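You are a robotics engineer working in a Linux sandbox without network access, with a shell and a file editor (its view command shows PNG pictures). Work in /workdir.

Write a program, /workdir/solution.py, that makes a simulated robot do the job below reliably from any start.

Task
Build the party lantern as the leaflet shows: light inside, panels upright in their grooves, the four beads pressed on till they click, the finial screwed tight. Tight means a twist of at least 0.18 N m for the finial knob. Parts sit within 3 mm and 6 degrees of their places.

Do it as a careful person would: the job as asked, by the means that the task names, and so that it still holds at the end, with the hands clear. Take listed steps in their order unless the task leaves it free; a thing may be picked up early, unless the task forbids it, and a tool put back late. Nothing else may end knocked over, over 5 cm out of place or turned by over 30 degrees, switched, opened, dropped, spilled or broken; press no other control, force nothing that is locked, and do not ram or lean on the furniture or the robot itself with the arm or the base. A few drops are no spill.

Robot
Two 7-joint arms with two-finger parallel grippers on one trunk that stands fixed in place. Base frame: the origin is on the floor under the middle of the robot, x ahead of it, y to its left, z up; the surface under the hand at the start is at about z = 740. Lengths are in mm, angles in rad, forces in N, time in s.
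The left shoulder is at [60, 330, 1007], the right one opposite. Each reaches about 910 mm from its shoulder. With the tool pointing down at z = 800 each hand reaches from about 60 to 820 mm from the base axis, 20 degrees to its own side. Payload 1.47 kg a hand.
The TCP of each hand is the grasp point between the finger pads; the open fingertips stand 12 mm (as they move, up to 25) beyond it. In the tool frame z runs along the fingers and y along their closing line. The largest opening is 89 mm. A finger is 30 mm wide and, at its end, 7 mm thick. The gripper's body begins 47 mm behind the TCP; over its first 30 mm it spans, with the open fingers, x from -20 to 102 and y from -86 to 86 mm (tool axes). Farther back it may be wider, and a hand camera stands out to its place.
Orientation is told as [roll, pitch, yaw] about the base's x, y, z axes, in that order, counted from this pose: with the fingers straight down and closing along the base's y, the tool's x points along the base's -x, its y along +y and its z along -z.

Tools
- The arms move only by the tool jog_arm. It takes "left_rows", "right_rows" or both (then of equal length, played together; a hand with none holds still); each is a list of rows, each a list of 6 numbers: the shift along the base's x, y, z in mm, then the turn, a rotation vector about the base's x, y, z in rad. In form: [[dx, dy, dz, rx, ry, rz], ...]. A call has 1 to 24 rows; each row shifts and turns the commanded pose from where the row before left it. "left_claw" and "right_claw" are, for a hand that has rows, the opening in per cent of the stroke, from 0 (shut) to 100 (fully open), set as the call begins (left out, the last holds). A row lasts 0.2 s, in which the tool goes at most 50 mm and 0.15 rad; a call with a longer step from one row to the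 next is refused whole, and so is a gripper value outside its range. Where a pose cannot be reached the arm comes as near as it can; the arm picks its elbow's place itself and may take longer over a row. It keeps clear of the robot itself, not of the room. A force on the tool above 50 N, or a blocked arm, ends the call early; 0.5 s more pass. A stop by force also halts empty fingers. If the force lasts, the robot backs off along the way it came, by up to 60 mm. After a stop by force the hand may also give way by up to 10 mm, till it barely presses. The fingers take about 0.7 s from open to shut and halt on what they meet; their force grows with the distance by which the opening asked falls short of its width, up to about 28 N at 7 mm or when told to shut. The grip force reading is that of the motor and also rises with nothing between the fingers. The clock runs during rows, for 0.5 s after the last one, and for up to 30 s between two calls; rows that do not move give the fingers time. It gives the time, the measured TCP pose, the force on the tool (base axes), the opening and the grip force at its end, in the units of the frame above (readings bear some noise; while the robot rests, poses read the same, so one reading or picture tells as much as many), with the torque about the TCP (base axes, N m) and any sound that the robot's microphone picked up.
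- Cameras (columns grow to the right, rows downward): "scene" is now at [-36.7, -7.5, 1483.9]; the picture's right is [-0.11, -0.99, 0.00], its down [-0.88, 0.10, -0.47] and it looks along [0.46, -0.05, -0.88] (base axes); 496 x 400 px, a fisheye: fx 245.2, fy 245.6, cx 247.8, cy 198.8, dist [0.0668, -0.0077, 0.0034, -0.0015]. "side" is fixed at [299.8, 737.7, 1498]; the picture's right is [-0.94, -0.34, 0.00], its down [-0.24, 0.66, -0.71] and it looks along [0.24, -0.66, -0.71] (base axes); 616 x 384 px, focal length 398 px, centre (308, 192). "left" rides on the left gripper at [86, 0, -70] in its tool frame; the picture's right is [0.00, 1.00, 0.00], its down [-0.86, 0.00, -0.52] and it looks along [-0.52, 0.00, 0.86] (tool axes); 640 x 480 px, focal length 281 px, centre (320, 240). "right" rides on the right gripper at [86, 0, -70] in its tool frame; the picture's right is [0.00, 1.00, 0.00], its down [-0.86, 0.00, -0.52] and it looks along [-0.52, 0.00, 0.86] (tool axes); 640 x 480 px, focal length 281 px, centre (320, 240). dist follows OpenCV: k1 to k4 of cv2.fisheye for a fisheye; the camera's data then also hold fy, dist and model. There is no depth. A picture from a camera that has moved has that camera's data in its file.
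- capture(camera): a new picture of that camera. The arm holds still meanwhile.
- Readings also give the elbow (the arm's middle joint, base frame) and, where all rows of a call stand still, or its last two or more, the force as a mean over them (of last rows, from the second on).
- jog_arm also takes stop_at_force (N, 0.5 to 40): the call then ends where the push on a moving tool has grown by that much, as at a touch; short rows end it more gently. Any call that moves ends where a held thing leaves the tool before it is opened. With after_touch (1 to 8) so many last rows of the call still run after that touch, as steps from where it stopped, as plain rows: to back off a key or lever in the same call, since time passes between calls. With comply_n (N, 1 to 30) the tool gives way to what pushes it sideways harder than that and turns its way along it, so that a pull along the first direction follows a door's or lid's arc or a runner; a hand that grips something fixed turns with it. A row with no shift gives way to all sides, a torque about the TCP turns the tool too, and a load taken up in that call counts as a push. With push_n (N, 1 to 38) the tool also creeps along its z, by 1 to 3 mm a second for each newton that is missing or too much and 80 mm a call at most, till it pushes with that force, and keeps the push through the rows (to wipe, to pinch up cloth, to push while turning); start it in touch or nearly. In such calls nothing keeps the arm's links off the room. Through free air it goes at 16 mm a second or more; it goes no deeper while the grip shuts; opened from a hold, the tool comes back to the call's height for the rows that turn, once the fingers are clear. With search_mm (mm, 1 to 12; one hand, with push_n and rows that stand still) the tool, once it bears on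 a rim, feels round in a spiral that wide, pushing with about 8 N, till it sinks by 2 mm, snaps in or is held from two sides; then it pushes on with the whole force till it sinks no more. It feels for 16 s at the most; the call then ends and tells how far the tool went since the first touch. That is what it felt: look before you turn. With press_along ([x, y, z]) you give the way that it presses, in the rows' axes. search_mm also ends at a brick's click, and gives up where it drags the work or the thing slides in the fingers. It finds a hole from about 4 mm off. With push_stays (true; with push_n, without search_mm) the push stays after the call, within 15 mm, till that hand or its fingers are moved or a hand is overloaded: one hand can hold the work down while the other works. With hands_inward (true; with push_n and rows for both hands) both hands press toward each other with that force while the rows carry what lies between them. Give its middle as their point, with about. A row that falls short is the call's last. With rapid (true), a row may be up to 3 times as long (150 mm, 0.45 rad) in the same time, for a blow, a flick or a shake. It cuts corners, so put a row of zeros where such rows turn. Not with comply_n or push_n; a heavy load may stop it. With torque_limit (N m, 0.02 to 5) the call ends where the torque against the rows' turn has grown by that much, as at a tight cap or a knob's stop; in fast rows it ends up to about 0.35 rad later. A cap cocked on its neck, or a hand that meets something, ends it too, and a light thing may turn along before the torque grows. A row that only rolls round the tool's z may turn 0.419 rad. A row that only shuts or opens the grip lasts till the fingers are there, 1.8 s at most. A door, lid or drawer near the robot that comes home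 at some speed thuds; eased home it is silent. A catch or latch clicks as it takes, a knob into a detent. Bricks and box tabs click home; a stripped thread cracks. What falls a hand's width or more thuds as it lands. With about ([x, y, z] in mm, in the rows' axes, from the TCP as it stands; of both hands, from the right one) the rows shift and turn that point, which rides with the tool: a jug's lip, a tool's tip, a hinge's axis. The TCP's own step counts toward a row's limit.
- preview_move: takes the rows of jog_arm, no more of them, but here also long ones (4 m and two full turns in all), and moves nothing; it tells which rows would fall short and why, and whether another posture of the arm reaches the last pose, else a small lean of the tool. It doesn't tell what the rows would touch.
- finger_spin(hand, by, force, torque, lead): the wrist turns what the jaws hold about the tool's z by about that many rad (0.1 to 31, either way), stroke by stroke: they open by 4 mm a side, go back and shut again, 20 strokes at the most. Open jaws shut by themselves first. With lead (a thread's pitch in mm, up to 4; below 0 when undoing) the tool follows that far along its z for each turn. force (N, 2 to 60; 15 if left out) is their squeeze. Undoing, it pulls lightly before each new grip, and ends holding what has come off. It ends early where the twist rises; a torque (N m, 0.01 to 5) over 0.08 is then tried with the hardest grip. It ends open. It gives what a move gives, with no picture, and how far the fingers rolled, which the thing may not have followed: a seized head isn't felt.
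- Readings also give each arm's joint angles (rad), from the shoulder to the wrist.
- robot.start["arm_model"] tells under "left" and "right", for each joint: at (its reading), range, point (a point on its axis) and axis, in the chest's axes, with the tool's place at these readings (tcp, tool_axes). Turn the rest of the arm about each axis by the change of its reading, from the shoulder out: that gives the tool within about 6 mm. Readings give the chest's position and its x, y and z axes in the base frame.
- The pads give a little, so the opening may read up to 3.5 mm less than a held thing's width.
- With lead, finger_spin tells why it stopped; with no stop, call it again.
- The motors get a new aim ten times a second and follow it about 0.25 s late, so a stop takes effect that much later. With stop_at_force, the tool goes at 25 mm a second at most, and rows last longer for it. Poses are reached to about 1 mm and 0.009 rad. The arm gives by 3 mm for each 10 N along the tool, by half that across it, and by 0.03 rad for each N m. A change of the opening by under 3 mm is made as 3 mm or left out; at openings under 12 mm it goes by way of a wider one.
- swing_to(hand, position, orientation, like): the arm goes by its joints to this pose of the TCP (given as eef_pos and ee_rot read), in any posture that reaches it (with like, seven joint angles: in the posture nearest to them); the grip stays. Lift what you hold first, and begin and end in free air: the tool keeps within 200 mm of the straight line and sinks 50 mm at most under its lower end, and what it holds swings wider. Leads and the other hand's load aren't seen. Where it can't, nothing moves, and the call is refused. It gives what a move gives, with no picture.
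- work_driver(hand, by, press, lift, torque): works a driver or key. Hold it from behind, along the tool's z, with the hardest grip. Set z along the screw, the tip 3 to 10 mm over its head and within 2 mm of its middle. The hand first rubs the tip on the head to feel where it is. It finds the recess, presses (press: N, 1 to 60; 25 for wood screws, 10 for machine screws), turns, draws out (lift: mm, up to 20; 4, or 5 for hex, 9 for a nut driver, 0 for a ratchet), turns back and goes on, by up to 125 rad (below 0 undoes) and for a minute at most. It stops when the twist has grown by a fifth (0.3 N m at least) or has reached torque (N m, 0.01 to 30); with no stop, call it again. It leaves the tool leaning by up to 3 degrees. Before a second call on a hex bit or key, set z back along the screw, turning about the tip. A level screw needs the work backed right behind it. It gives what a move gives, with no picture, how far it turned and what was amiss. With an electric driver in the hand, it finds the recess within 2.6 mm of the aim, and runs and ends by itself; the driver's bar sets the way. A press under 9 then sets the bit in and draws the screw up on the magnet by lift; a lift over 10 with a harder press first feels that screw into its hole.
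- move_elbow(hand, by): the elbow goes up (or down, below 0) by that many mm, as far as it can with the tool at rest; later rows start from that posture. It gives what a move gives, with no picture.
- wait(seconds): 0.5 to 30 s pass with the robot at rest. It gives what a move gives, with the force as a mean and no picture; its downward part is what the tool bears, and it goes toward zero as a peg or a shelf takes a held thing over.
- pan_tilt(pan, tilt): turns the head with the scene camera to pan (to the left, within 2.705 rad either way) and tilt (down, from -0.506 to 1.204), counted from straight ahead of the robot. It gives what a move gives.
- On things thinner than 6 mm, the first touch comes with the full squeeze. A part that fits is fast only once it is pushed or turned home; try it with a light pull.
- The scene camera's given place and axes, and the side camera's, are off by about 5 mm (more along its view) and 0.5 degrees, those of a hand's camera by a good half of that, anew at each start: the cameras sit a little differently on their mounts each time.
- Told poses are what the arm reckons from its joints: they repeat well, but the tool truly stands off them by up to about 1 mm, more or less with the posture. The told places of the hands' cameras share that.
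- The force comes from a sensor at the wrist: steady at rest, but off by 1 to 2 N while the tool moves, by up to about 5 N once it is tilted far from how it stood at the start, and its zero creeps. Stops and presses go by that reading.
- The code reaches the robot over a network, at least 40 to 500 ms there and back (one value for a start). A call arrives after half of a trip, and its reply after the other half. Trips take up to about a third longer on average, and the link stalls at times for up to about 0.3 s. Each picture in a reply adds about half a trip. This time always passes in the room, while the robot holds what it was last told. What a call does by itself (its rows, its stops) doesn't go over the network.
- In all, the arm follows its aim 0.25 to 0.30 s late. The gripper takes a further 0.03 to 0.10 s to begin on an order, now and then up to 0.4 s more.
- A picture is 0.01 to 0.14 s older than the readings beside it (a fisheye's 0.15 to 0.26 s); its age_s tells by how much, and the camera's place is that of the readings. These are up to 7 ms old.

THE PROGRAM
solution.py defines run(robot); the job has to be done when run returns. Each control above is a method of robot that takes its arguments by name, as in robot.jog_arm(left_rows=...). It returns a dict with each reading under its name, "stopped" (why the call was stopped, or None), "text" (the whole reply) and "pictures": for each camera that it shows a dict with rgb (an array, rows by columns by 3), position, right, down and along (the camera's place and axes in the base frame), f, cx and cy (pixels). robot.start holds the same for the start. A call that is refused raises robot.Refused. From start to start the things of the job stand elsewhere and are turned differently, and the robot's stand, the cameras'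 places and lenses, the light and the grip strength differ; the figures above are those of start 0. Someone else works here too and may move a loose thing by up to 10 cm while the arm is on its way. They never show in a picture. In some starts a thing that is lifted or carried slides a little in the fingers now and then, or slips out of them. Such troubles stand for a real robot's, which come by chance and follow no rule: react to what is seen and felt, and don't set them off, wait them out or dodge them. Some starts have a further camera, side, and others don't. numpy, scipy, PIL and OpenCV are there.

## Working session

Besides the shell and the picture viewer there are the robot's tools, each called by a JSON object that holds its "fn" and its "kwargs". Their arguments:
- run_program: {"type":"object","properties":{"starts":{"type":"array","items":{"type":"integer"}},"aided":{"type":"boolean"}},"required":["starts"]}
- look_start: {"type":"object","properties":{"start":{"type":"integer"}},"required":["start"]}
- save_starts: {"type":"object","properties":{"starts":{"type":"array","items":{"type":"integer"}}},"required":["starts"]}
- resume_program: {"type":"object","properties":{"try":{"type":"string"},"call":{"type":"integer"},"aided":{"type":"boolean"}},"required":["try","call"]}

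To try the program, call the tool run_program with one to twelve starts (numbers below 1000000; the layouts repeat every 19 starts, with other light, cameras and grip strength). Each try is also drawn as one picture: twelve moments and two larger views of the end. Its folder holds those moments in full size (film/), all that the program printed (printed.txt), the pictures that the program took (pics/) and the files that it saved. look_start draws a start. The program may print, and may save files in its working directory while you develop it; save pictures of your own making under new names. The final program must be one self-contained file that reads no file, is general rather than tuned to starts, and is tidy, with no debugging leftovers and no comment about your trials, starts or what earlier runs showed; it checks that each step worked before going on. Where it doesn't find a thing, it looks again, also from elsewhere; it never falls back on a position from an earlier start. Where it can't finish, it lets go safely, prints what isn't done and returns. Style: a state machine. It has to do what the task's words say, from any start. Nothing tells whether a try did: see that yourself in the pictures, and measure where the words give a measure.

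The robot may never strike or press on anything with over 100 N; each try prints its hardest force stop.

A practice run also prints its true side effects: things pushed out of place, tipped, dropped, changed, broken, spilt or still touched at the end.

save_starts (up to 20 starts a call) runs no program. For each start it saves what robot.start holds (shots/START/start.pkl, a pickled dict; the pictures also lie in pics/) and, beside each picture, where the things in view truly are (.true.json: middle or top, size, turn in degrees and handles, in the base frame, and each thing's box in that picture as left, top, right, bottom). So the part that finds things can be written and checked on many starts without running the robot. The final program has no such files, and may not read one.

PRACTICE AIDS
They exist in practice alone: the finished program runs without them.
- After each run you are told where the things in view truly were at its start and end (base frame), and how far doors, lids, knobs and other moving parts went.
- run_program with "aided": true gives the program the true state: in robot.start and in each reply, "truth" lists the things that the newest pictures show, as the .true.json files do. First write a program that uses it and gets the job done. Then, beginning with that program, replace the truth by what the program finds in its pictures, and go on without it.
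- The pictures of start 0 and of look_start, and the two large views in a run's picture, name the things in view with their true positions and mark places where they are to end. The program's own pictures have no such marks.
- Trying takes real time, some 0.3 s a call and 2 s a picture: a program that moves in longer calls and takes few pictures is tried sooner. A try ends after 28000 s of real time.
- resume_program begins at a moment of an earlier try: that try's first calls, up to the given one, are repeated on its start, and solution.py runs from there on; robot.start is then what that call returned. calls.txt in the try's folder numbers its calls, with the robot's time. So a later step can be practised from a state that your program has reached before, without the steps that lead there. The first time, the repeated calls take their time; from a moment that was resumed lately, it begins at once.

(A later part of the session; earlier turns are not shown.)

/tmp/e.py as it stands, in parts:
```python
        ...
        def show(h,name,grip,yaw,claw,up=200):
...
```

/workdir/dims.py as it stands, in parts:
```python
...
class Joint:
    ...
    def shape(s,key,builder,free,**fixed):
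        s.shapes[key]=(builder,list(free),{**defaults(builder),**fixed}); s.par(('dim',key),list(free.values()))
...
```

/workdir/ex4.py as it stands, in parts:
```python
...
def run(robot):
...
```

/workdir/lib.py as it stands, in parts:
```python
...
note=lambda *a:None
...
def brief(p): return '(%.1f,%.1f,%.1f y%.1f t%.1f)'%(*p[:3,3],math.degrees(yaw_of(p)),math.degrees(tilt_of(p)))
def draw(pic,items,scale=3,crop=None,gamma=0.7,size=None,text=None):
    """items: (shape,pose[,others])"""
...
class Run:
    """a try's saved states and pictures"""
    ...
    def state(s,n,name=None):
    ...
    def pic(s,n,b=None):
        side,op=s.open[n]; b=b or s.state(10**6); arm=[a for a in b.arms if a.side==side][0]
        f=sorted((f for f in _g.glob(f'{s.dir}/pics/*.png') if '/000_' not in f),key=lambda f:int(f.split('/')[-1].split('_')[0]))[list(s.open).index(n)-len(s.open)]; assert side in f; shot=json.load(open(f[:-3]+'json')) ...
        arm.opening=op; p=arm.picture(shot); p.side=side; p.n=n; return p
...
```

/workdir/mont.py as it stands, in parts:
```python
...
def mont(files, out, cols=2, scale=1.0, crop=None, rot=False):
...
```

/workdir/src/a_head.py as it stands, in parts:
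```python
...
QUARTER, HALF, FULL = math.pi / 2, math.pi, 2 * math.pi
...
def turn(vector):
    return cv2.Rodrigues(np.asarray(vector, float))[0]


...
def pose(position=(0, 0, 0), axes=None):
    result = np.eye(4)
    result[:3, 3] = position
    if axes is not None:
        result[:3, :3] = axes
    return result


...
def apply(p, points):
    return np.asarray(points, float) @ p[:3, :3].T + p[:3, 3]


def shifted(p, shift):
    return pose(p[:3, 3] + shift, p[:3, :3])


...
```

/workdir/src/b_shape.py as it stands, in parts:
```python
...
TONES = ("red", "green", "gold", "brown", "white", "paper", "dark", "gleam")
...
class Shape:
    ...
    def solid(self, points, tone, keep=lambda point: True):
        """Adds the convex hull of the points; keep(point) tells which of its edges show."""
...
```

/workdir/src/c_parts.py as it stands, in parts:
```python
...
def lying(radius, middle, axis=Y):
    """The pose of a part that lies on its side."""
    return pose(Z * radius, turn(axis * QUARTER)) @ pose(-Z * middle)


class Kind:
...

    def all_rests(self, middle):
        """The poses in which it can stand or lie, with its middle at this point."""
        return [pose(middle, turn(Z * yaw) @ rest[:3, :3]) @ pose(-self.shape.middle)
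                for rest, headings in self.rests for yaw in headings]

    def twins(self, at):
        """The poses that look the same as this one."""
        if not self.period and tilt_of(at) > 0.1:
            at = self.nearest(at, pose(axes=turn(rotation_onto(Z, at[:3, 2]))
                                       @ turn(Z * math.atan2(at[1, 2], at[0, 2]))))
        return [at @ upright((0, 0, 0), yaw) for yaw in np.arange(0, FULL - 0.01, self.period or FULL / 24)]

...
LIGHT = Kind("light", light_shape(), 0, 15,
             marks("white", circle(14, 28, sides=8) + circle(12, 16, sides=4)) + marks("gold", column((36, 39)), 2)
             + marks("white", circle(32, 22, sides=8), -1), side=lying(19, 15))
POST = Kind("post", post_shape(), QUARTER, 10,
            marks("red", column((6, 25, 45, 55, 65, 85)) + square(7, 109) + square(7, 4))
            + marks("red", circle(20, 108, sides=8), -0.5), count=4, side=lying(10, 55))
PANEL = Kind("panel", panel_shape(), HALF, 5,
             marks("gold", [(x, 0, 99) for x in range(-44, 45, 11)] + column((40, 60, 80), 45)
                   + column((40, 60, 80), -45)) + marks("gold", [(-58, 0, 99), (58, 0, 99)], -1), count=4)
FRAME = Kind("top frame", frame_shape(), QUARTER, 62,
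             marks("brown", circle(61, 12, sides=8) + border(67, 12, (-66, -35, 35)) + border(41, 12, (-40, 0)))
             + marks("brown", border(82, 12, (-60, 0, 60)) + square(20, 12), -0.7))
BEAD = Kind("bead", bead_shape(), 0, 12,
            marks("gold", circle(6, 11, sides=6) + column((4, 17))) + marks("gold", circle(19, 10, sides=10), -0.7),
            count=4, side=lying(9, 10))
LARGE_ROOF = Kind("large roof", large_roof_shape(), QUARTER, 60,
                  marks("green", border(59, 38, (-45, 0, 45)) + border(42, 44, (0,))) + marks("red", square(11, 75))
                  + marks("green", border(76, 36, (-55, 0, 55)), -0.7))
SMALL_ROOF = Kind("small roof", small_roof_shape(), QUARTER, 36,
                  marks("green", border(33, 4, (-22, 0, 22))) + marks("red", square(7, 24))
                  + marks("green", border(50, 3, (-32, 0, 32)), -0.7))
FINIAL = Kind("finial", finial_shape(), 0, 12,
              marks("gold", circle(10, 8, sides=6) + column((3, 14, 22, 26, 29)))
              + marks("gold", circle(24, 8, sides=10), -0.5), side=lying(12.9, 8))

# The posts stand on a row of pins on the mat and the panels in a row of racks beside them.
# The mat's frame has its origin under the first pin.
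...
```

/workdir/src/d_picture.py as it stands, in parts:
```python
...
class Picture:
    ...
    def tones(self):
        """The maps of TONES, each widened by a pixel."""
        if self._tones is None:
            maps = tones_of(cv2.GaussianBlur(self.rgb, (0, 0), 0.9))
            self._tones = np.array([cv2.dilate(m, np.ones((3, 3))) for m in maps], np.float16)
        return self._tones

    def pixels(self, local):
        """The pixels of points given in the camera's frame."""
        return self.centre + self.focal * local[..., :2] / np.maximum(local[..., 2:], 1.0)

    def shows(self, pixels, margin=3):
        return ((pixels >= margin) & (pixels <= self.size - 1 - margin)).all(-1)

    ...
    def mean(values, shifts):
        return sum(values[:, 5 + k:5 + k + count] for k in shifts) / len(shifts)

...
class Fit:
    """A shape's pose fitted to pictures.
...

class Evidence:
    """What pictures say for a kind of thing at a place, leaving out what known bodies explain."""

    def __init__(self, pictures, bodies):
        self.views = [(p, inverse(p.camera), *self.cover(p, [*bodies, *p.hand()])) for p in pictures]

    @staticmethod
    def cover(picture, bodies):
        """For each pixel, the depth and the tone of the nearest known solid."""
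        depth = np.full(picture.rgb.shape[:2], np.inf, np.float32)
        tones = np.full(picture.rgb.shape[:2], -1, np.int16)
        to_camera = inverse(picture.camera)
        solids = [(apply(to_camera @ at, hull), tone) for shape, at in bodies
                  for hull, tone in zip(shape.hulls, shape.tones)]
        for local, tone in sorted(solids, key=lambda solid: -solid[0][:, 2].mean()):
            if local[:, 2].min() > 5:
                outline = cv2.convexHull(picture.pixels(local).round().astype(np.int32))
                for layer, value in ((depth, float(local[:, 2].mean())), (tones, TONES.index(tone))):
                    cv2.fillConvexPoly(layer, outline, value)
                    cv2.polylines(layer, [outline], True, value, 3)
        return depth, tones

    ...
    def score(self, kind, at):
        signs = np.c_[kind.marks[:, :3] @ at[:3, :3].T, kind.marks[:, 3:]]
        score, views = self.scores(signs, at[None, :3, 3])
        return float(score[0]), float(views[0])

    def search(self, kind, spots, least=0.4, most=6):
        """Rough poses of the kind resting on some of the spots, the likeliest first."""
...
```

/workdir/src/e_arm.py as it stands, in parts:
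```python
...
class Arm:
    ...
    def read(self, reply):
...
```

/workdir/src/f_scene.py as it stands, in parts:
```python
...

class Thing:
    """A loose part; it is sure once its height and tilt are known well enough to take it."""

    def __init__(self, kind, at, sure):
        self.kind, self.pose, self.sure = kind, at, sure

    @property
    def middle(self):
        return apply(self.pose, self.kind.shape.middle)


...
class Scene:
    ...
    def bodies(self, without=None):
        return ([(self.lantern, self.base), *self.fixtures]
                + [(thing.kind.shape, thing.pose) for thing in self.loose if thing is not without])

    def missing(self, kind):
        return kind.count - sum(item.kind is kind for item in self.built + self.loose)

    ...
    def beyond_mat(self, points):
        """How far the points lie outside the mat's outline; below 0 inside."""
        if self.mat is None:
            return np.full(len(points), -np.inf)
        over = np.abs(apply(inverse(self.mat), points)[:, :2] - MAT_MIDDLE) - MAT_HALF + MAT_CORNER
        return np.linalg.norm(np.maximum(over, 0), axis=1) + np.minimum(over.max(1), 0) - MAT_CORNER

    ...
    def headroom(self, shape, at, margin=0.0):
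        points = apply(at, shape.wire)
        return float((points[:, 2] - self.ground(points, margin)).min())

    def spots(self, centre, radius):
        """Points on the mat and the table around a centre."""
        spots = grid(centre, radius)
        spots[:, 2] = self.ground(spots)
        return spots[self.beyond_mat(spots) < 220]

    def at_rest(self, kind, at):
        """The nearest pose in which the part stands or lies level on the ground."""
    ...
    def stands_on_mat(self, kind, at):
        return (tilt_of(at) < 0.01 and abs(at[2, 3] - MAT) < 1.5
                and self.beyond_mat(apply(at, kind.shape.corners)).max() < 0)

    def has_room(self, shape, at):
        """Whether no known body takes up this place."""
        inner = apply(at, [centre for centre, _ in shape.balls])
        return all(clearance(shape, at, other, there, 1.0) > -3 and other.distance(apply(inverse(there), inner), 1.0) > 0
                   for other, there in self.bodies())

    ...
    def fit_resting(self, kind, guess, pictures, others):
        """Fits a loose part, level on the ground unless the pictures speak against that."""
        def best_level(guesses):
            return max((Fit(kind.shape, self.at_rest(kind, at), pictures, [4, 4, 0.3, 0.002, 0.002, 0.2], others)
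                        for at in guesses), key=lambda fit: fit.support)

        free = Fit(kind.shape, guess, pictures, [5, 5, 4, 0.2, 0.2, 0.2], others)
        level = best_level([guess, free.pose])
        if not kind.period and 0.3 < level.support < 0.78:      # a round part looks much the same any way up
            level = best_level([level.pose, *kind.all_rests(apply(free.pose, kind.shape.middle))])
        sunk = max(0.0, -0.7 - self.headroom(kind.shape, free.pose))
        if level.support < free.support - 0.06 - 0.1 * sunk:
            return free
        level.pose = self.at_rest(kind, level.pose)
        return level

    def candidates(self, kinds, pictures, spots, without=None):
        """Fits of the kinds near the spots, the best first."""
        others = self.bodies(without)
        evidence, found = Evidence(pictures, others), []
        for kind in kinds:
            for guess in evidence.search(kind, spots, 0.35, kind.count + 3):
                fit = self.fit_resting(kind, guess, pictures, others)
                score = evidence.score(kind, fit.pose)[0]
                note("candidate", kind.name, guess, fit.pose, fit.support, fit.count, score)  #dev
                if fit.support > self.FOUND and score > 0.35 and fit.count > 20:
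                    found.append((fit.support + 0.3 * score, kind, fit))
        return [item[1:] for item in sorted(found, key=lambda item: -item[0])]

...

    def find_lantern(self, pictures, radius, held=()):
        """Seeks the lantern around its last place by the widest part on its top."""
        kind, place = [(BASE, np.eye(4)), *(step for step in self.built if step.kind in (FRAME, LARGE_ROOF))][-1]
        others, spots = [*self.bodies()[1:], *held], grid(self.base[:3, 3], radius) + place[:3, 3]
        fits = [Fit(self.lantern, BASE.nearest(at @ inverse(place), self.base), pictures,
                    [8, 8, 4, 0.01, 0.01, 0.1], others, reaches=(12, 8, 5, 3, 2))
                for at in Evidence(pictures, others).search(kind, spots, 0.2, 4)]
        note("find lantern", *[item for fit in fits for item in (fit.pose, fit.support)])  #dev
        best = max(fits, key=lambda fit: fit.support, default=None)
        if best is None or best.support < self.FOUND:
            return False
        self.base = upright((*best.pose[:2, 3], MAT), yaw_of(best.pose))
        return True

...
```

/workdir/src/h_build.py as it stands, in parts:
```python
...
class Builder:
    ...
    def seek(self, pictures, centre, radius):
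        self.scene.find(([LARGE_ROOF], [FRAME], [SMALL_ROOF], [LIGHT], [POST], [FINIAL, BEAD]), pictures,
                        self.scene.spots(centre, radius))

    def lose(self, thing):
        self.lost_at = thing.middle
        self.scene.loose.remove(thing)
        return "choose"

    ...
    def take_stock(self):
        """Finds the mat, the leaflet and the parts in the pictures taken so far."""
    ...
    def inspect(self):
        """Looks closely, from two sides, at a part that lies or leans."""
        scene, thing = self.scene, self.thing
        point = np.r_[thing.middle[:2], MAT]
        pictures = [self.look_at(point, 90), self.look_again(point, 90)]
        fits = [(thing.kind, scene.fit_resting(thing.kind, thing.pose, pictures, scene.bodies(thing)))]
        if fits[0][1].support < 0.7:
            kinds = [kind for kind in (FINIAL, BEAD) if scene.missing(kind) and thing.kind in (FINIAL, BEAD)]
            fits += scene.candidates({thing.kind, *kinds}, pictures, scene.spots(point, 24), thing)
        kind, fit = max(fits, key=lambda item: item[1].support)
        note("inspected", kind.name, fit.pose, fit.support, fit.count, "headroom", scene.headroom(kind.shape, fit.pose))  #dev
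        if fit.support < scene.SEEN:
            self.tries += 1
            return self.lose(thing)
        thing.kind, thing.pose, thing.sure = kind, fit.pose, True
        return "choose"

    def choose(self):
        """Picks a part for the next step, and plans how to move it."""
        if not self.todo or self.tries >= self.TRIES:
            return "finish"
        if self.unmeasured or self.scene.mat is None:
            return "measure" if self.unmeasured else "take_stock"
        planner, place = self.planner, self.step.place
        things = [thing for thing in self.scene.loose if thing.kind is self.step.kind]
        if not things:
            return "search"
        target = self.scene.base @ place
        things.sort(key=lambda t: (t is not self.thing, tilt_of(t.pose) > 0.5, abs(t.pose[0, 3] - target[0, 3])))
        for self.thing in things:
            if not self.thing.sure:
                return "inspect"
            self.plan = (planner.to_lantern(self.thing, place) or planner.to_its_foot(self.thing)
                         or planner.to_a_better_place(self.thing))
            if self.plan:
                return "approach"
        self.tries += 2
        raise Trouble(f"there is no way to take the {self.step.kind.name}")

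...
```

View /workdir/v/a.png

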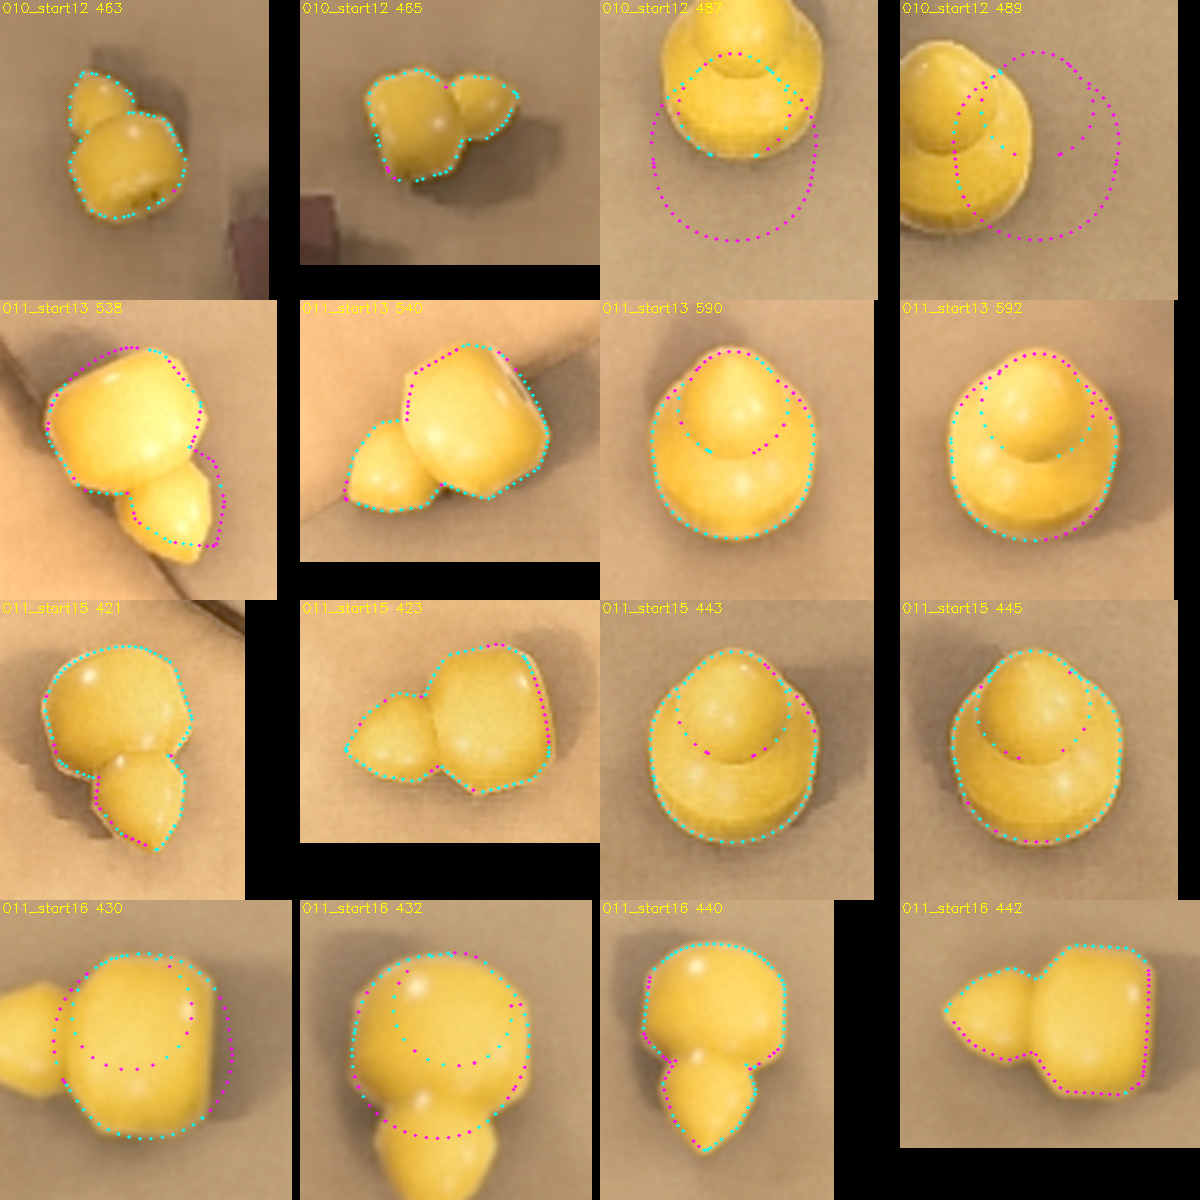

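```bash
cd /workdir && cat > ed.py <<'EOF'
def sub(f,a,b):
    f='/workdir/src/'+f; s=open(f).read(); assert s.count(a)==1,(f,a,s.count(a)); open(f,'w').write(s.replace(a,b))
def between(f,a,z,b):
    """replaces from a up to (not including) z"""
    f='/workdir/src/'+f; s=open(f).read(); assert s.count(a)==1,(f,a,s.count(a)); i=s.index(a); j=s.index(z,i+1) if z else len(s); open(f,'w').write(s[:i]+b+s[j:])
EOF
python3 - <<'EOF'
from ed import *
between('c_parts.py','    def all_rests(self','    def twins(','''    def ways_to_lie(self, middle):
        """Poses with its middle at this point: upright, and on its side, level or slanting."""
        turns = [turn(Z * yaw) @ turn(Y * tilt) for tilt in (1.15, QUARTER, 2.0) for yaw in np.arange(16) * FULL / 16]
        return [pose(middle, axes) @ pose(-self.shape.middle) for axes in [np.eye(3), *turns]]

''')
sub('c_parts.py','''side=lying(12.9, 8))
''','''side=lying(12.9, 8))
KNOBS = (BEAD, FINIAL)      # these two may be taken for each other
''')
sub('d_picture.py','''class Evidence:''','''def outlines(picture, to_camera, shape):
    """The outline in the picture, the depth and the tone of each of the shape's solids."""
    solids = [(apply(to_camera, hull), tone) for hull, tone in zip(shape.hulls, shape.tones)]
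    return [(cv2.convexHull(picture.pixels(local).round().astype(np.int32)), float(local[:, 2].mean()), tone)
            for local, tone in solids if local[:, 2].min() > 5]


class Evidence:''')
between('d_picture.py','        solids = [(apply(to_camera @ at, hull), tone) for shape','        return depth, tones','''        solids = [solid for shape, at in bodies for solid in outlines(picture, to_camera @ at, shape)]
        for outline, distance, tone in sorted(solids, key=lambda solid: -solid[1]):
            for layer, value in ((depth, distance), (tones, TONES.index(tone))):
                cv2.fillConvexPoly(layer, outline, value)
                cv2.polylines(layer, [outline], True, value, 3)
''')
open('src/d_picture.py','a').write('''

class Patches:
    """The patch of gold around a point in each picture, leaving out what known bodies explain."""

    def __init__(self, evidence, point):
        self.views, gold = [], TONES.index("gold")
        for picture, to_camera, depth, covering in evidence.views:
            local = apply(to_camera, point)
            centre, reach = picture.pixels(local), 44 * picture.focal / max(local[2], 30)
            if 30 < local[2] < 480 and picture.shows(centre, reach / 2):
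                low = np.maximum(centre - reach, 0).astype(np.int32)
                crop = np.s_[low[1]:int(centre[1] + reach), low[0]:int(centre[0] + reach)]
                free = (depth[crop] > local[2]) & (covering[crop] != gold)
                labels = cv2.connectedComponents(np.uint8((picture.tones[gold][crop] > 0.5) & free))[1]
                near = np.hypot(*(np.indices(free.shape).T - (centre - low)[::-1]).T) < reach / 5
                patch = np.isin(labels, labels[near & (labels > 0)])
                if patch.any():
                    self.views.append((picture, to_camera, low, free, patch))

    def compare(self, shape, at):
        """How alike the shape's outlines and the patches are (0 to 1), and the shift that centres it on them."""
        likeness, slopes, misses = [], [np.diag([0.05, 0.05, 0.3])], [np.zeros(3)]
        for picture, to_camera, low, free, patch in self.views:
            drawn = np.zeros(free.shape, np.uint8)
            for outline, _, _ in outlines(picture, to_camera @ at, shape):
                cv2.fillConvexPoly(drawn, outline - low, 1)
            drawn = (drawn > 0) & free
            likeness.append((drawn & patch).sum() / (drawn | patch).sum())
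            if drawn.any():
                local = apply(to_camera @ at, shape.middle)
                miss = (np.argwhere(patch).mean(0) - np.argwhere(drawn).mean(0))[::-1] * local[2] / picture.focal
                firm = likeness[-1] + 0.1
                slopes.append(firm * (to_camera[:2, :3] - np.outer(local[:2] / local[2], to_camera[2, :3])))
                misses.append(firm * miss)
        return np.mean(likeness or [0.0]), np.linalg.lstsq(np.vstack(slopes), np.concatenate(misses), rcond=None)[0]

    def centred(self, shape, at):
        for _ in range(2):
            at = shifted(at, self.compare(shape, at)[1])
        return at
''')
between('f_scene.py','        def best_level(guesses):','        sunk = max(','''        free = Fit(kind.shape, guess, pictures, [5, 5, 4, 0.2, 0.2, 0.2], others)
        level = max((Fit(kind.shape, self.at_rest(kind, at), pictures, [4, 4, 0.3, 0.002, 0.002, 0.2], others)
                     for at in (guess, free.pose)), key=lambda fit: fit.support)
''')
between('f_scene.py','    def candidates(self','    def find_lantern(','''    def identify(self, kind, guess, pictures, others, evidence):
        """The best fit near a guess, with how well the colours agree with it and its kind."""
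        if kind not in KNOBS:
            fit = self.fit_resting(kind, guess, pictures, others)
            return Sighting(evidence.score(kind, fit.pose)[0], kind, fit)
        middle = apply(guess, kind.shape.middle)
        patches = Patches(evidence, middle)
        guesses = [(knob, patches.centred(knob.shape, at)) for knob in KNOBS for at in knob.ways_to_lie(middle)]
        guesses.sort(key=lambda item: -patches.compare(item[0].shape, item[1])[0])
        fits = [(knob, self.fit_resting(knob, at, pictures, others)) for knob, at in [(kind, guess), *guesses[:4]]]
        return max((Sighting(patches.compare(knob.shape, fit.pose)[0], knob, fit) for knob, fit in fits),
                   key=lambda seen: seen.colour + seen.fit.support)

    def sightings(self, kind, pictures, spots, thing=None):
        """Parts of the kind on the spots, and where the thing was last, the surest first."""
        others = self.bodies(thing)
        evidence = Evidence(pictures, others)
        guesses = evidence.search(kind, spots, 0.35, 2 if thing else kind.count + 4) + ([thing.pose] if thing else [])
        found = [self.identify(kind, guess, pictures, others, evidence) for guess in guesses]
        for g, s in zip(guesses, found): note("candidate", s.kind.name, g, s.fit.pose, s.fit.support, s.fit.count, s.colour)  #dev
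        return sorted((seen for seen in found if seen.fit.support > self.SEEN and seen.colour > 0.35
                       and seen.fit.count > 20), key=lambda seen: -seen.fit.support - 0.5 * seen.colour)

    def find(self, kinds, pictures, spots):
        """Adds missing parts that the pictures show."""
        for sought in kinds:
            for _, kind, fit in self.sightings(sought, pictures, spots) if self.missing(sought) else ():
                if fit.support > self.FOUND and self.missing(kind) and self.has_room(kind.shape, fit.pose):
                    sure = fit.support > 0.65 and self.stands_on_mat(kind, fit.pose)
                    self.loose.append(Thing(kind, fit.pose, sure))
                    note("found", kind.name, fit.pose, fit.support)  #dev

''')
sub('f_scene.py','return kind.count - sum(item.kind is kind for item in self.built + self.loose)','return kind.count > sum(item.kind is kind for item in self.built + self.loose)')
sub('f_scene.py','''class Thing:''','''Sighting = namedtuple("Sighting", "colour kind fit")


class Thing:''')
between('h_build.py','        self.scene.find(([LARGE_ROOF]','    def lose(','''        self.scene.find((LARGE_ROOF, FRAME, SMALL_ROOF, LIGHT, POST, BEAD, FINIAL), pictures,
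                        self.scene.spots(centre, radius))

''')
between('h_build.py','        fits = [(thing.kind, scene.fit_resting(','    def choose(','''        found = scene.sightings(thing.kind, pictures, scene.spots(point, 24), thing)
        if not found:
            self.tries += 1
            return self.lose(thing)
        thing.kind, thing.pose, thing.sure = found[0].kind, found[0].fit.pose, True
        note("inspected", thing.kind.name, thing.pose, found[0].fit.support, found[0].colour, "headroom", scene.headroom(thing.kind.shape, thing.pose))  #dev
        return "choose"

''')
EOF
cat > t6.py <<'EOF'
from lib import *
import re,glob
ims=[]
for d in sorted(glob.glob('runs/01[01]*')):
    name=d[5:]; r=Run(name); L=open(d+'/log.txt').read().split('\n'); n=0; caps=[]
    for l in L:
        m=re.match(r'(\d+) capture',l)
        if m: caps.append(int(m[1]))
        m=re.match(r'\s+inspected (.*) \(([-\d.]+),([-\d.]+),([-\d.]+) y(\S+) t(\S+)\) (\S+)',l)
        if m and (float(m[7])<0.8 or m[1]=='finial'):
            st=r.state(caps[-2],'inspect'); sc=st.scene; thing=st.thing
            sc.loose=[t for t in sc.loose if t is thing or np.linalg.norm(t.middle-thing.middle)>20]
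            pics=[r.pic(c) for c in caps[-2:]]
            t0=time.time()
            out=sc.sightings(thing.kind,pics,sc.spots(thing.middle,24),thing)
            print(name,caps[-1],'was',m[1],m[7],'t'+m[6],'|',' '.join('%s %s %.2f c%.2f'%(k.name,brief(f.pose),f.support,c) for c,k,f in out[:1]),'%.1fs'%(time.time()-t0))
            if out and out[0].kind is FINIAL and out[0].fit.support<0.8 and len(ims)<16: ims+=[draw(p,[(FINIAL.shape,out[0].fit.pose)],size=300,text=f'{name} {p.n}') for p in pics]
mont(ims,'v/a.png',4)
EOF
python3 t6.py
```

```text
010_start12 28 was light 0.68 t20.8 | light (332.3,-210.4,747.2 y9.5 t20.8) 0.87 c0.64 0.3s
010_start12 253 was top frame 0.75 t0.1 | top frame (605.9,-63.6,749.0 y9.7 t0.0) 0.92 c0.88 0.5s
010_start12 304 was bead 0.78 t0.0 | bead (450.6,473.4,749.0 y-4.3 t0.0) 0.96 c0.91 1.5s
010_start12 465 was finial 0.92 t90.0 | finial (456.3,17.7,761.9 y-150.4 t90.0) 0.90 c0.87 1.4s
010_start12 489 was finial 0.73 t0.0 | finial (521.1,-76.8,749.0 y-0.6 t0.0) 0.74 c0.93 1.5s
011_start0 28 was light 0.69 t18.8 | light (373.1,-252.0,746.3 y-7.8 t15.1) 0.57 c0.84 0.3s
011_start0 314 was bead 0.44 t0.0 | bead (332.4,378.0,749.0 y158.7 t90.0) 0.80 c0.88 1.4s
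011_start0 321 was bead 0.58 t13.8 | bead (332.4,377.5,749.0 y157.5 t90.0) 0.79 c0.87 1.4s
011_start0 330 was bead 0.58 t7.0 | bead (332.4,377.8,749.0 y157.6 t90.0) 0.78 c0.88 1.4s
011_start0 336 was bead 0.66 t33.4 | bead (332.5,377.5,749.0 y156.3 t90.0) 0.77 c0.88 1.4s
011_start0 342 was bead 0.69 t15.6 | bead (332.5,377.7,749.0 y158.5 t90.0) 0.76 c0.89 1.5s
011_start1 259 was bead 0.00 t0.0 |  0.5s
011_start1 351 was bead 0.68 t58.2 | bead (231.3,60.1,749.0 y179.8 t90.0) 0.80 c0.87 1.4s
011_start1 357 was bead 0.64 t54.7 | bead (231.5,60.2,749.0 y-179.3 t90.0) 0.82 c0.88 1.4s
011_start1 363 was bead 0.66 t56.0 | bead (231.5,60.1,749.0 y-179.3 t90.0) 0.84 c0.88 1.0s
011_start1 369 was bead 0.68 t56.9 | bead (231.4,60.2,749.0 y-178.8 t90.0) 0.81 c0.87 1.4s
011_start10 28 was light 0.59 t0.0 | light (490.8,-344.7,749.0 y-0.4 t0.0) 0.81 c0.82 0.3s
011_start13 366 was bead 0.54 t94.8 | finial (456.4,-360.8,761.9 y-3.1 t90.0) 0.79 c0.87 1.5s
011_start13 378 was bead 0.51 t18.8 | finial (457.7,-361.8,765.5 y-5.9 t108.3) 0.87 c0.83 1.5s
011_start13 390 was bead 0.56 t23.9 | finial (457.6,-362.2,765.7 y-11.0 t110.3) 0.88 c0.83 1.5s
011_start13 503 was small roof 0.78 t9.4 | small roof (663.9,-373.9,747.5 y12.3 t9.6) 0.96 c0.93 0.3s
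011_start13 527 was finial 0.49 t21.7 | finial (458.5,-362.3,765.7 y8.4 t113.0) 0.86 c0.79 1.5s
011_start13 540 was finial 0.50 t13.6 | finial (457.9,-362.5,766.0 y-5.0 t109.9) 0.88 c0.82 1.5s
011_start13 550 was finial 0.40 t0.0 | finial (457.9,-362.3,765.7 y-6.7 t110.1) 0.88 c0.82 1.5s
011_start13 556 was finial 0.47 t16.3 | finial (457.7,-362.6,765.3 y-10.1 t109.5) 0.90 c0.82 1.5s
011_start13 569 was finial 0.62 t90.0 | finial (458.7,-363.2,767.6 y-8.7 t116.8) 0.85 c0.82 1.5s
011_start13 592 was finial 0.68 t2.9 | finial (475.3,-214.0,749.0 y28.5 t0.0) 0.81 c0.90 1.5s
011_start15 423 was finial 0.71 t90.0 | finial (524.4,-446.8,752.9 y-35.7 t90.0) 0.77 c0.89 1.5s
011_start15 445 was finial 0.82 t1.0 | finial (526.0,-311.8,749.0 y17.3 t0.0) 0.83 c0.92 1.5s
011_start16 420 was finial 0.33 t90.0 | finial (536.0,-200.5,761.9 y-36.8 t90.0) 0.84 c0.90 1.5s
011_start16 432 was finial 0.53 t10.4 | finial (536.0,-200.5,761.9 y-36.4 t90.0) 0.80 c0.89 1.5s
011_start16 442 was finial 0.84 t90.0 | finial (535.9,-200.8,761.9 y-36.3 t90.0) 0.79 c0.90 1.5s
011_start16 463 was finial 0.83 t0.0 | finial (513.6,-113.7,749.0 y72.8 t0.0) 0.86 c0.93 1.5s
011_start17 387 was bead 0.78 t0.0 | bead (318.2,274.2,749.0 y-4.0 t0.0) 0.91 c0.93 0.9s
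011_start17 462 was finial 0.87 t70.6 | finial (261.0,-94.7,758.5 y7.0 t110.5) 0.87 c0.90 1.4s
011_start17 484 was finial 0.87 t0.0 | finial (476.8,-94.5,752.1 y-4.1 t0.9) 0.87 c0.94 1.4s
011_start5 26 was light 0.67 t20.6 | light (231.5,-386.6,746.9 y10.4 t19.9) 0.85 c0.68 0.3s
011_start5 77 was light 0.64 t0.0 | light (501.0,-373.0,749.0 y2.7 t0.0) 0.82 c0.78 0.3s
011_start5 362 was bead 0.55 t90.0 | bead (227.1,234.8,740.0 y2.6 t0.0) 0.90 c0.89 1.4s
011_start5 366 was bead 0.45 t102.4 | bead (227.4,234.8,740.0 y1.8 t0.0) 0.88 c0.90 1.5s
011_start5 372 was bead 0.57 t78.9 | bead (227.3,234.8,740.0 y-8.1 t0.0) 0.91 c0.89 1.4s
011_start5 378 was bead 0.36 t90.0 | bead (227.3,234.8,740.0 y2.4 t0.0) 0.88 c0.89 1.4s
011_start7 26 was light 0.78 t0.0 | light (244.0,-382.1,749.0 y3.5 t0.0) 0.89 c0.81 0.3s
011_start8 26 was light 0.00 t0.0 |  0.1s
011_start8 450 was finial 0.81 t90.0 | finial (239.0,-321.6,761.9 y-88.2 t90.0) 0.82 c0.91 1.6s
011_start8 472 was finial 0.85 t1.1 | finial (455.4,-288.2,749.0 y3.8 t0.0) 0.84 c0.91 1.5s
```

```bash
cd /workdir && python3 - <<'EOF'
from ed import *
between('f_scene.py','        free = Fit(kind.shape, guess, pictures, [5, 5, 4, 0.2, 0.2, 0.2], others)','        level.pose = self.at_rest(','''        free = Fit(kind.shape, guess, pictures, [5, 5, 4, 0.2, 0.2, 0.2], others)
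        if 0.3 < free.support < 0.75:
            free = Fit(kind.shape, free.pose, pictures, [5, 5, 4, 0.2, 0.2, 0.2], others)
        level = max((Fit(kind.shape, self.at_rest(kind, at), pictures, [4, 4, 0.3, 0.002, 0.002, 0.2], others)
                     for at in (guess, free.pose)), key=lambda fit: fit.support)
        free.support -= 0.06 + 0.1 * max(0.0, -0.7 - self.headroom(kind.shape, free.pose))
        if level.support < free.support:
            return free
''')
EOF
cat > t7.py <<'EOF'
from lib import *
import re,glob,sys
for d in sorted(glob.glob('runs/'+sys.argv[1])):
    name=d[5:]; r=Run(name)
    k=[k for k in r.S if k[1]=='take_stock'][0]; st=r.state(k[0],'take_stock'); st.views=r.pics(0,k[0])[-10:]
    t0=time.time(); st.take_stock(); sc=st.scene
    print(name,'%.1fs'%(time.time()-t0),'mat',brief(sc.mat))
    for t in sc.loose[8:]:
        print('    ',t.kind.name,brief(t.pose),'sure' if t.sure else '','beyond %.0f'%sc.beyond_mat(t.middle[None])[0])
    for k in (POST,PANEL): pass
    pickle.dump([(t.kind.name,t.pose) for t in sc.loose]+[('mat',sc.mat),('base',sc.base)],open(f'/tmp/stock_{name}.pkl','wb'))
EOF
(python3 t7.py '011_start1*' > /tmp/a.txt &  python3 t7.py '01[01]_start[02-9]' > /tmp/b.txt; wait); cat /tmp/a.txt /tmp/b.txt | grep -v 'roof.*sure\|frame.*sure\|light.*sure' | sed 's/     / | /' | tr '\n' ' ' | sed 's/ 01\([01]\)_/\n01\1_/g'
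```

```text
011_start1 34.3s mat (300.3,170.0,749.0 y2.1 t0.0)  | large roof (287.5,-192.5,749.0 y85.6 t0.0)  beyond -43  | top frame (477.1,-167.5,749.0 y1.5 t0.0)  beyond -85  | light (316.9,-345.8,749.0 y5.5 t0.0)  beyond -18  | finial (283.5,-106.3,761.9 y99.4 t90.0)  beyond -40  | bead (309.5,136.3,749.0 y16.3 t0.0)  beyond -78
011_start10 31.7s mat (507.9,154.8,749.0 y0.7 t0.0)  | large roof (485.4,-187.5,749.0 y86.3 t0.0)  beyond -43  | small roof (735.6,-382.6,748.9 y60.2 t9.4)  beyond 8  | bead (458.1,333.6,763.5 y-60.2 t81.2)  beyond -28  | bead (459.2,132.4,749.0 y10.7 t0.0)  beyond -21  | finial (632.2,-373.1,761.9 y164.1 t90.0)  beyond -10 Traceback (most recent call last):
  File "/workdir/t7.py", line 5, in <module>
    k=[k for k in r.S if k[1]=='take_stock'][0]; st=r.state(k[0],'take_stock'); st.views=r.pics(0,k[0])[-10:]
      ~~~~~~~~~~~~~~~~~~~~~~~~~~~~~~~~~~~~~~^^^
IndexError: list index out of range
Traceback (most recent call last):
  File "/workdir/t7.py", line 6, in <module>
    t0=time.time(); st.take_stock(); sc=st.scene
                    ~~~~~~~~~~~~~^^
  File "/workdir/src/h_build.py", line 166, in take_stock
    self.views = [self.look_at(scene.base[:3, 3] + 230 * heading(self.tries + k * FULL / 6), 220)
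                  ~~~~~~~~~~~~^^^^^^^^^^^^^^^^^^^^^^^^^^^^^^^^^^^^^^^^^^^^^^^^^^^^^^^^^^^^^^^^^^^
  File "/workdir/src/h_build.py", line 68, in look_at
    self.travel(arm, self.planner.view(arm, point, height, twist), STROKE)
    ~~~~~~~~~~~^^^^^^^^^^^^^^^^^^^^^^^^^^^^^^^^^^^^^^^^^^^^^^^^^^^^^^^^^^^
  File "/workdir/src/h_build.py", line 59, in travel
    self.planner.hand_over_to(arm)
    ~~~~~~~~~~~~~~~~~~~~~~~~~^^^^^
  File "/workdir/src/g_plan.py", line 43, in hand_over_to
    self.park(other)
    ~~~~~~~~~^^^^^^^
  File "/workdir/src/g_plan.py", line 49, in park
    if apart(arm.tool, arm.parking()) > 20 or arm.wound:
                                              ^^^^^^^^^
AttributeError: 'Arm' object has no attribute 'wound'. Did you mean: 'mount'?
```

```bash
cd /workdir && cat > t8.py <<'EOF'
from lib import *
import lib,cProfile,pstats
def note(*a): print('   ',*[brief(x) if isinstance(x,np.ndarray) and x.shape==(4,4) else ('%.2f'%x if isinstance(x,(float,np.floating)) else x) for x in a])
lib.note=note
r=Run(sys.argv[1])
k=[k for k in r.S if k[1]=='take_stock'][0]; st=r.state(k[0],'take_stock'); st.views=r.pics(0,k[0])[-10:]
print([(p.n,p.side) for p in st.views])
cProfile.run('st.take_stock()','/tmp/prof'); pstats.Stats('/tmp/prof').sort_stats('cumtime').print_stats(14)
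EOF
python3 t8.py 011_start1 | cut -c1-150; python3 lg.py 011_start1 0 22 -g 'found|calibrated|store'; python3 lg.py 011_start11 0 40 -g '==|calibrated|store|TROUBLE' | head -20
```

```text
[(3, 'left'), (5, 'left'), (7, 'left'), (9, 'left'), (11, 'left'), (14, 'right'), (16, 'right'), (18, 'right'), (20, 'right'), (22, 'right')]
    store (300.3,170.0,747.2 y2.1 t0.5) 0.53 (360.3,171.8,747.3 y2.2 t0.5) 0.42 (301.3,183.0,747.6 y-4.3 t0.2) 0.29
    leaflet (641.7,-93.7,740.0 y4.6 t0.0)
    candidate large roof (283.9,-189.6,749.0 y82.5 t0.0) (287.5,-192.5,749.0 y85.6 t0.0) 0.57 1349 0.76
    candidate large roof (291.9,-177.6,749.0 y82.5 t0.0) (287.5,-192.5,749.0 y85.6 t0.0) 0.57 1351 0.76
    candidate large roof (295.9,-197.6,749.0 y7.5 t0.0) (287.5,-192.5,749.0 y-4.4 t0.0) 0.57 1352 0.76
    candidate large roof (723.9,-197.6,740.0 y30.0 t0.0) (726.0,-199.3,740.0 y36.8 t0.0) 0.23 79 0.52
    candidate large roof (307.9,-177.6,749.0 y37.5 t0.0) (304.8,-177.2,749.0 y37.9 t0.0) 0.12 1485 0.50
    found large roof (287.5,-192.5,749.0 y85.6 t0.0) 0.57
    candidate top frame (475.9,-165.6,749.0 y0.0 t0.0) (477.1,-167.5,749.0 y1.5 t0.0) 0.54 2205 0.82
    candidate top frame (475.9,-149.6,749.0 y0.0 t0.0) (477.1,-167.5,749.0 y1.5 t0.0) 0.54 2204 0.82
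    candidate top frame (487.9,-157.6,749.0 y15.0 t0.0) (477.1,-167.6,749.0 y1.6 t0.0) 0.54 2198 0.81
    candidate top frame (463.9,-157.6,749.0 y15.0 t0.0) (476.8,-166.9,749.0 y2.3 t0.0) 0.53 2215 0.82
    candidate top frame (463.9,-61.6,749.0 y7.5 t0.0) (474.5,-60.1,749.0 y1.6 t0.0) 0.24 1633 0.51
    found top frame (477.1,-167.5,749.0 y1.5 t0.0) 0.54
    candidate small roof (459.9,-361.6,740.0 y82.5 t0.0) (458.0,-359.4,740.0 y86.5 t0.0) 0.49 498 0.87
    candidate small roof (455.9,-349.6,749.0 y75.0 t0.0) (457.9,-359.3,740.0 y86.5 t0.0) 0.48 506 0.87
    candidate small roof (723.9,-261.6,740.0 y37.5 t0.0) (723.9,-261.6,740.0 y37.5 t0.0) 0.00 0 0.68
    candidate small roof (715.9,-245.6,740.0 y15.0 t0.0) (715.9,-245.6,740.0 y15.0 t0.0) 0.00 0 0.59
    candidate small roof (451.9,-373.6,740.0 y82.5 t0.0) (457.0,-371.5,740.0 y86.6 t0.0) 0.45 498 0.69
    candidate light (319.9,-345.6,749.0 y0.0 t0.0) (316.9,-345.8,749.0 y5.5 t0.0) 0.64 395 0.62
    candidate light (664.9,-285.6,759.0 y0.0 t90.0) (664.9,-285.6,759.0 y0.0 t90.0) 0.00 0 0.61
    candidate light (703.9,-57.6,740.0 y0.0 t0.0) (703.9,-57.6,740.0 y0.0 t0.0) 0.00 0 0.54
    candidate light (651.9,-109.6,740.0 y0.0 t0.0) (654.2,-111.5,740.0 y-134.1 t0.0) 0.18 97 0.44
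    candidate light (636.4,-80.6,759.0 y-60.0 t90.0) (648.2,-84.7,759.0 y-76.3 t90.0) 0.09 107 0.30
    found light (316.9,-345.8,749.0 y5.5 t0.0) 0.64
    candidate bead (319.9,46.4,749.0 y0.0 t0.0) (319.4,48.3,749.0 y3.5 t0.0) 0.49 324 0.74
    candidate bead (311.9,134.4,749.0 y0.0 t0.0) (309.5,136.3,749.0 y16.3 t0.0) 0.52 292 0.78
    candidate bead (218.9,259.0,749.0 y-60.0 t90.0) (233.6,254.4,758.0 y-113.3 t90.0) 0.43 115 0.87
    candidate bead (232.9,49.7,749.0 y120.0 t90.0) (222.7,68.6,749.0 y-94.3 t90.0) 0.42 196 0.58
    candidate finial (279.9,-71.6,758.0 y-90.0 t90.0) (283.3,-106.4,761.9 y99.0 t90.0) 0.55 416 0.71
    candidate bead (662.9,69.7,749.0 y60.0 t90.0) (678.1,87.6,749.0 y-135.0 t90.0) 0.00 0 0.45
    candidate finial (283.9,-115.6,758.0 y90.0 t90.0) (283.5,-106.3,761.9 y99.4 t90.0) 0.55 413 0.76
    candidate bead (260.9,-161.0,758.0 y-120.0 t90.0) (261.8,-161.2,758.0 y-119.7 t90.0) 0.40 2 0.00
    found finial (283.5,-106.3,761.9 y99.4 t90.0) 0.55
    found bead (309.5,136.3,749.0 y16.3 t0.0) 0.52
Mon Dec 28 15:22:22 2026    /tmp/prof

         21923578 function calls (21923538 primitive calls) in 48.858 seconds

   Ordered by: cumulative time
   List reduced from 249 to 14 due to restriction <14>

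   ncalls  tottime  percall  cumtime  percall filename:lineno(function)
        1    0.000    0.000   48.858   48.858 {built-in method builtins.exec}
        1    0.000    0.000   48.858   48.858 <string>:1(<module>)
        1    0.002    0.002   48.858   48.858 /workdir/src/h_build.py:162(take_stock)
        1    0.000    0.000   39.720   39.720 /workdir/src/h_build.py:75(seek)
        1    0.000    0.000   39.706   39.706 /workdir/src/f_scene.py:127(find)
        5    0.001    0.000   39.701    7.940 /workdir/src/f_scene.py:117(sightings)
      226    0.082    0.000   34.345    0.152 /workdir/src/d_picture.py:159(__init__)
       28    0.001    0.000   33.903    1.211 /workdir/src/f_scene.py:104(identify)
       60    0.003    0.000   32.062    0.534 /workdir/src/f_scene.py:91(fit_resting)
     9040    0.141    0.000   29.211    0.003 /workdir/src/d_picture.py:121(__init__)
     9040    2.579    0.000   23.310    0.003 /workdir/src/d_picture.py:57(visible_edges)
2601/2561    0.001    0.000   16.807    0.007 {built-in method builtins.max}
      180    0.003    0.000   16.774    0.093 /workdir/src/f_scene.py:96(<genexpr>)
   182379    7.344    0.000   16.117    0.000 /workdir/src/b_shape.py:91(hides)


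# 011_start1
7  calibrated left (434.1,17.7,747.7 y1.5 t0.0) 0.86 [-4.8 1.6 3.1 -3.2 6.5 3.6]
18  calibrated right (433.7,18.3,747.1 y1.5 t0.1) 0.81 [-2.3 -0.032 1.4 5.2 7.5 -6.8]
22  store (299.8,169.2,748.4 y1.8 t0.4) 0.58 (359.8,170.8,748.5 y2.0 t0.4) 0.45 (300.6,182.0,748.2 y-3.9 t0.2) 0.29
22  found large roof (287.5,-192.0,749.0 y-4.5 t0.0) 0.64
22  found top frame (477.1,-166.4,749.0 y1.6 t0.0) 0.69
22  found small roof (457.4,-360.4,744.7 y-3.1 t2.9) 0.66
22  found light (316.6,-344.5,749.0 y-3.4 t0.0) 0.67
22  found bead (319.9,48.0,749.0 y-3.2 t0.0) 0.78
22  found bead (309.6,135.7,749.0 y11.4 t0.0) 0.73
22  found finial (283.5,-105.9,761.9 y100.0 t90.0) 0.73
# 011_start11
0 == begin call 0 clock 0 real 0 cpu 1 light 17 tries 0
0 == measure call 0 clock 0 real 1 cpu 1 light 17 tries 0
7  calibrated left (494.5,18.0,746.5 y-24.5 t0.1) 0.59 [0.57 -3.4 1.3 3.1 0.69 30.1]
11 == choose call 11 clock 22 real 78 cpu 2 light 17 tries 0
11 == measure call 11 clock 22 real 78 cpu 2 light 17 tries 0
18  calibrated right (494.2,17.2,748.0 y-22.7 t0.1) 0.81 [0.338 -2.2 -2.2 0.511 1.3 -1.5]
22 == choose call 22 clock 43 real 151 cpu 3 light 17 tries 0
22 == take_stock call 22 clock 43 real 151 cpu 3 light 17 tries 0
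22  store (358.5,156.1,747.0 y0.1 t0.4) 0.33 (418.9,155.7,747.8 y0.1 t0.2) 0.27
36  TROUBLE the posts and panels were not found
36 == recover call 36 clock 77 real 279 cpu 7 light 17 tries 1
37 == choose call 37 clock 78 real 283 cpu 7 light 17 tries 1
37 == take_stock call 37 clock 78 real 283 cpu 7 light 17 tries 1
37  store (358.3,155.4,746.7 y-0.7 t0.4) 0.46 (418.3,154.6,746.8 y-0.7 t0.4) 0.41 (477.8,157.2,745.6 y-1.1 t0.5) 0.34
37 == choose call 37 clock 78 real 299 cpu 24 light 17 tries 0
39 == approach call 39 clock 78 real 343 cpu 24 light 17 tries 0
```

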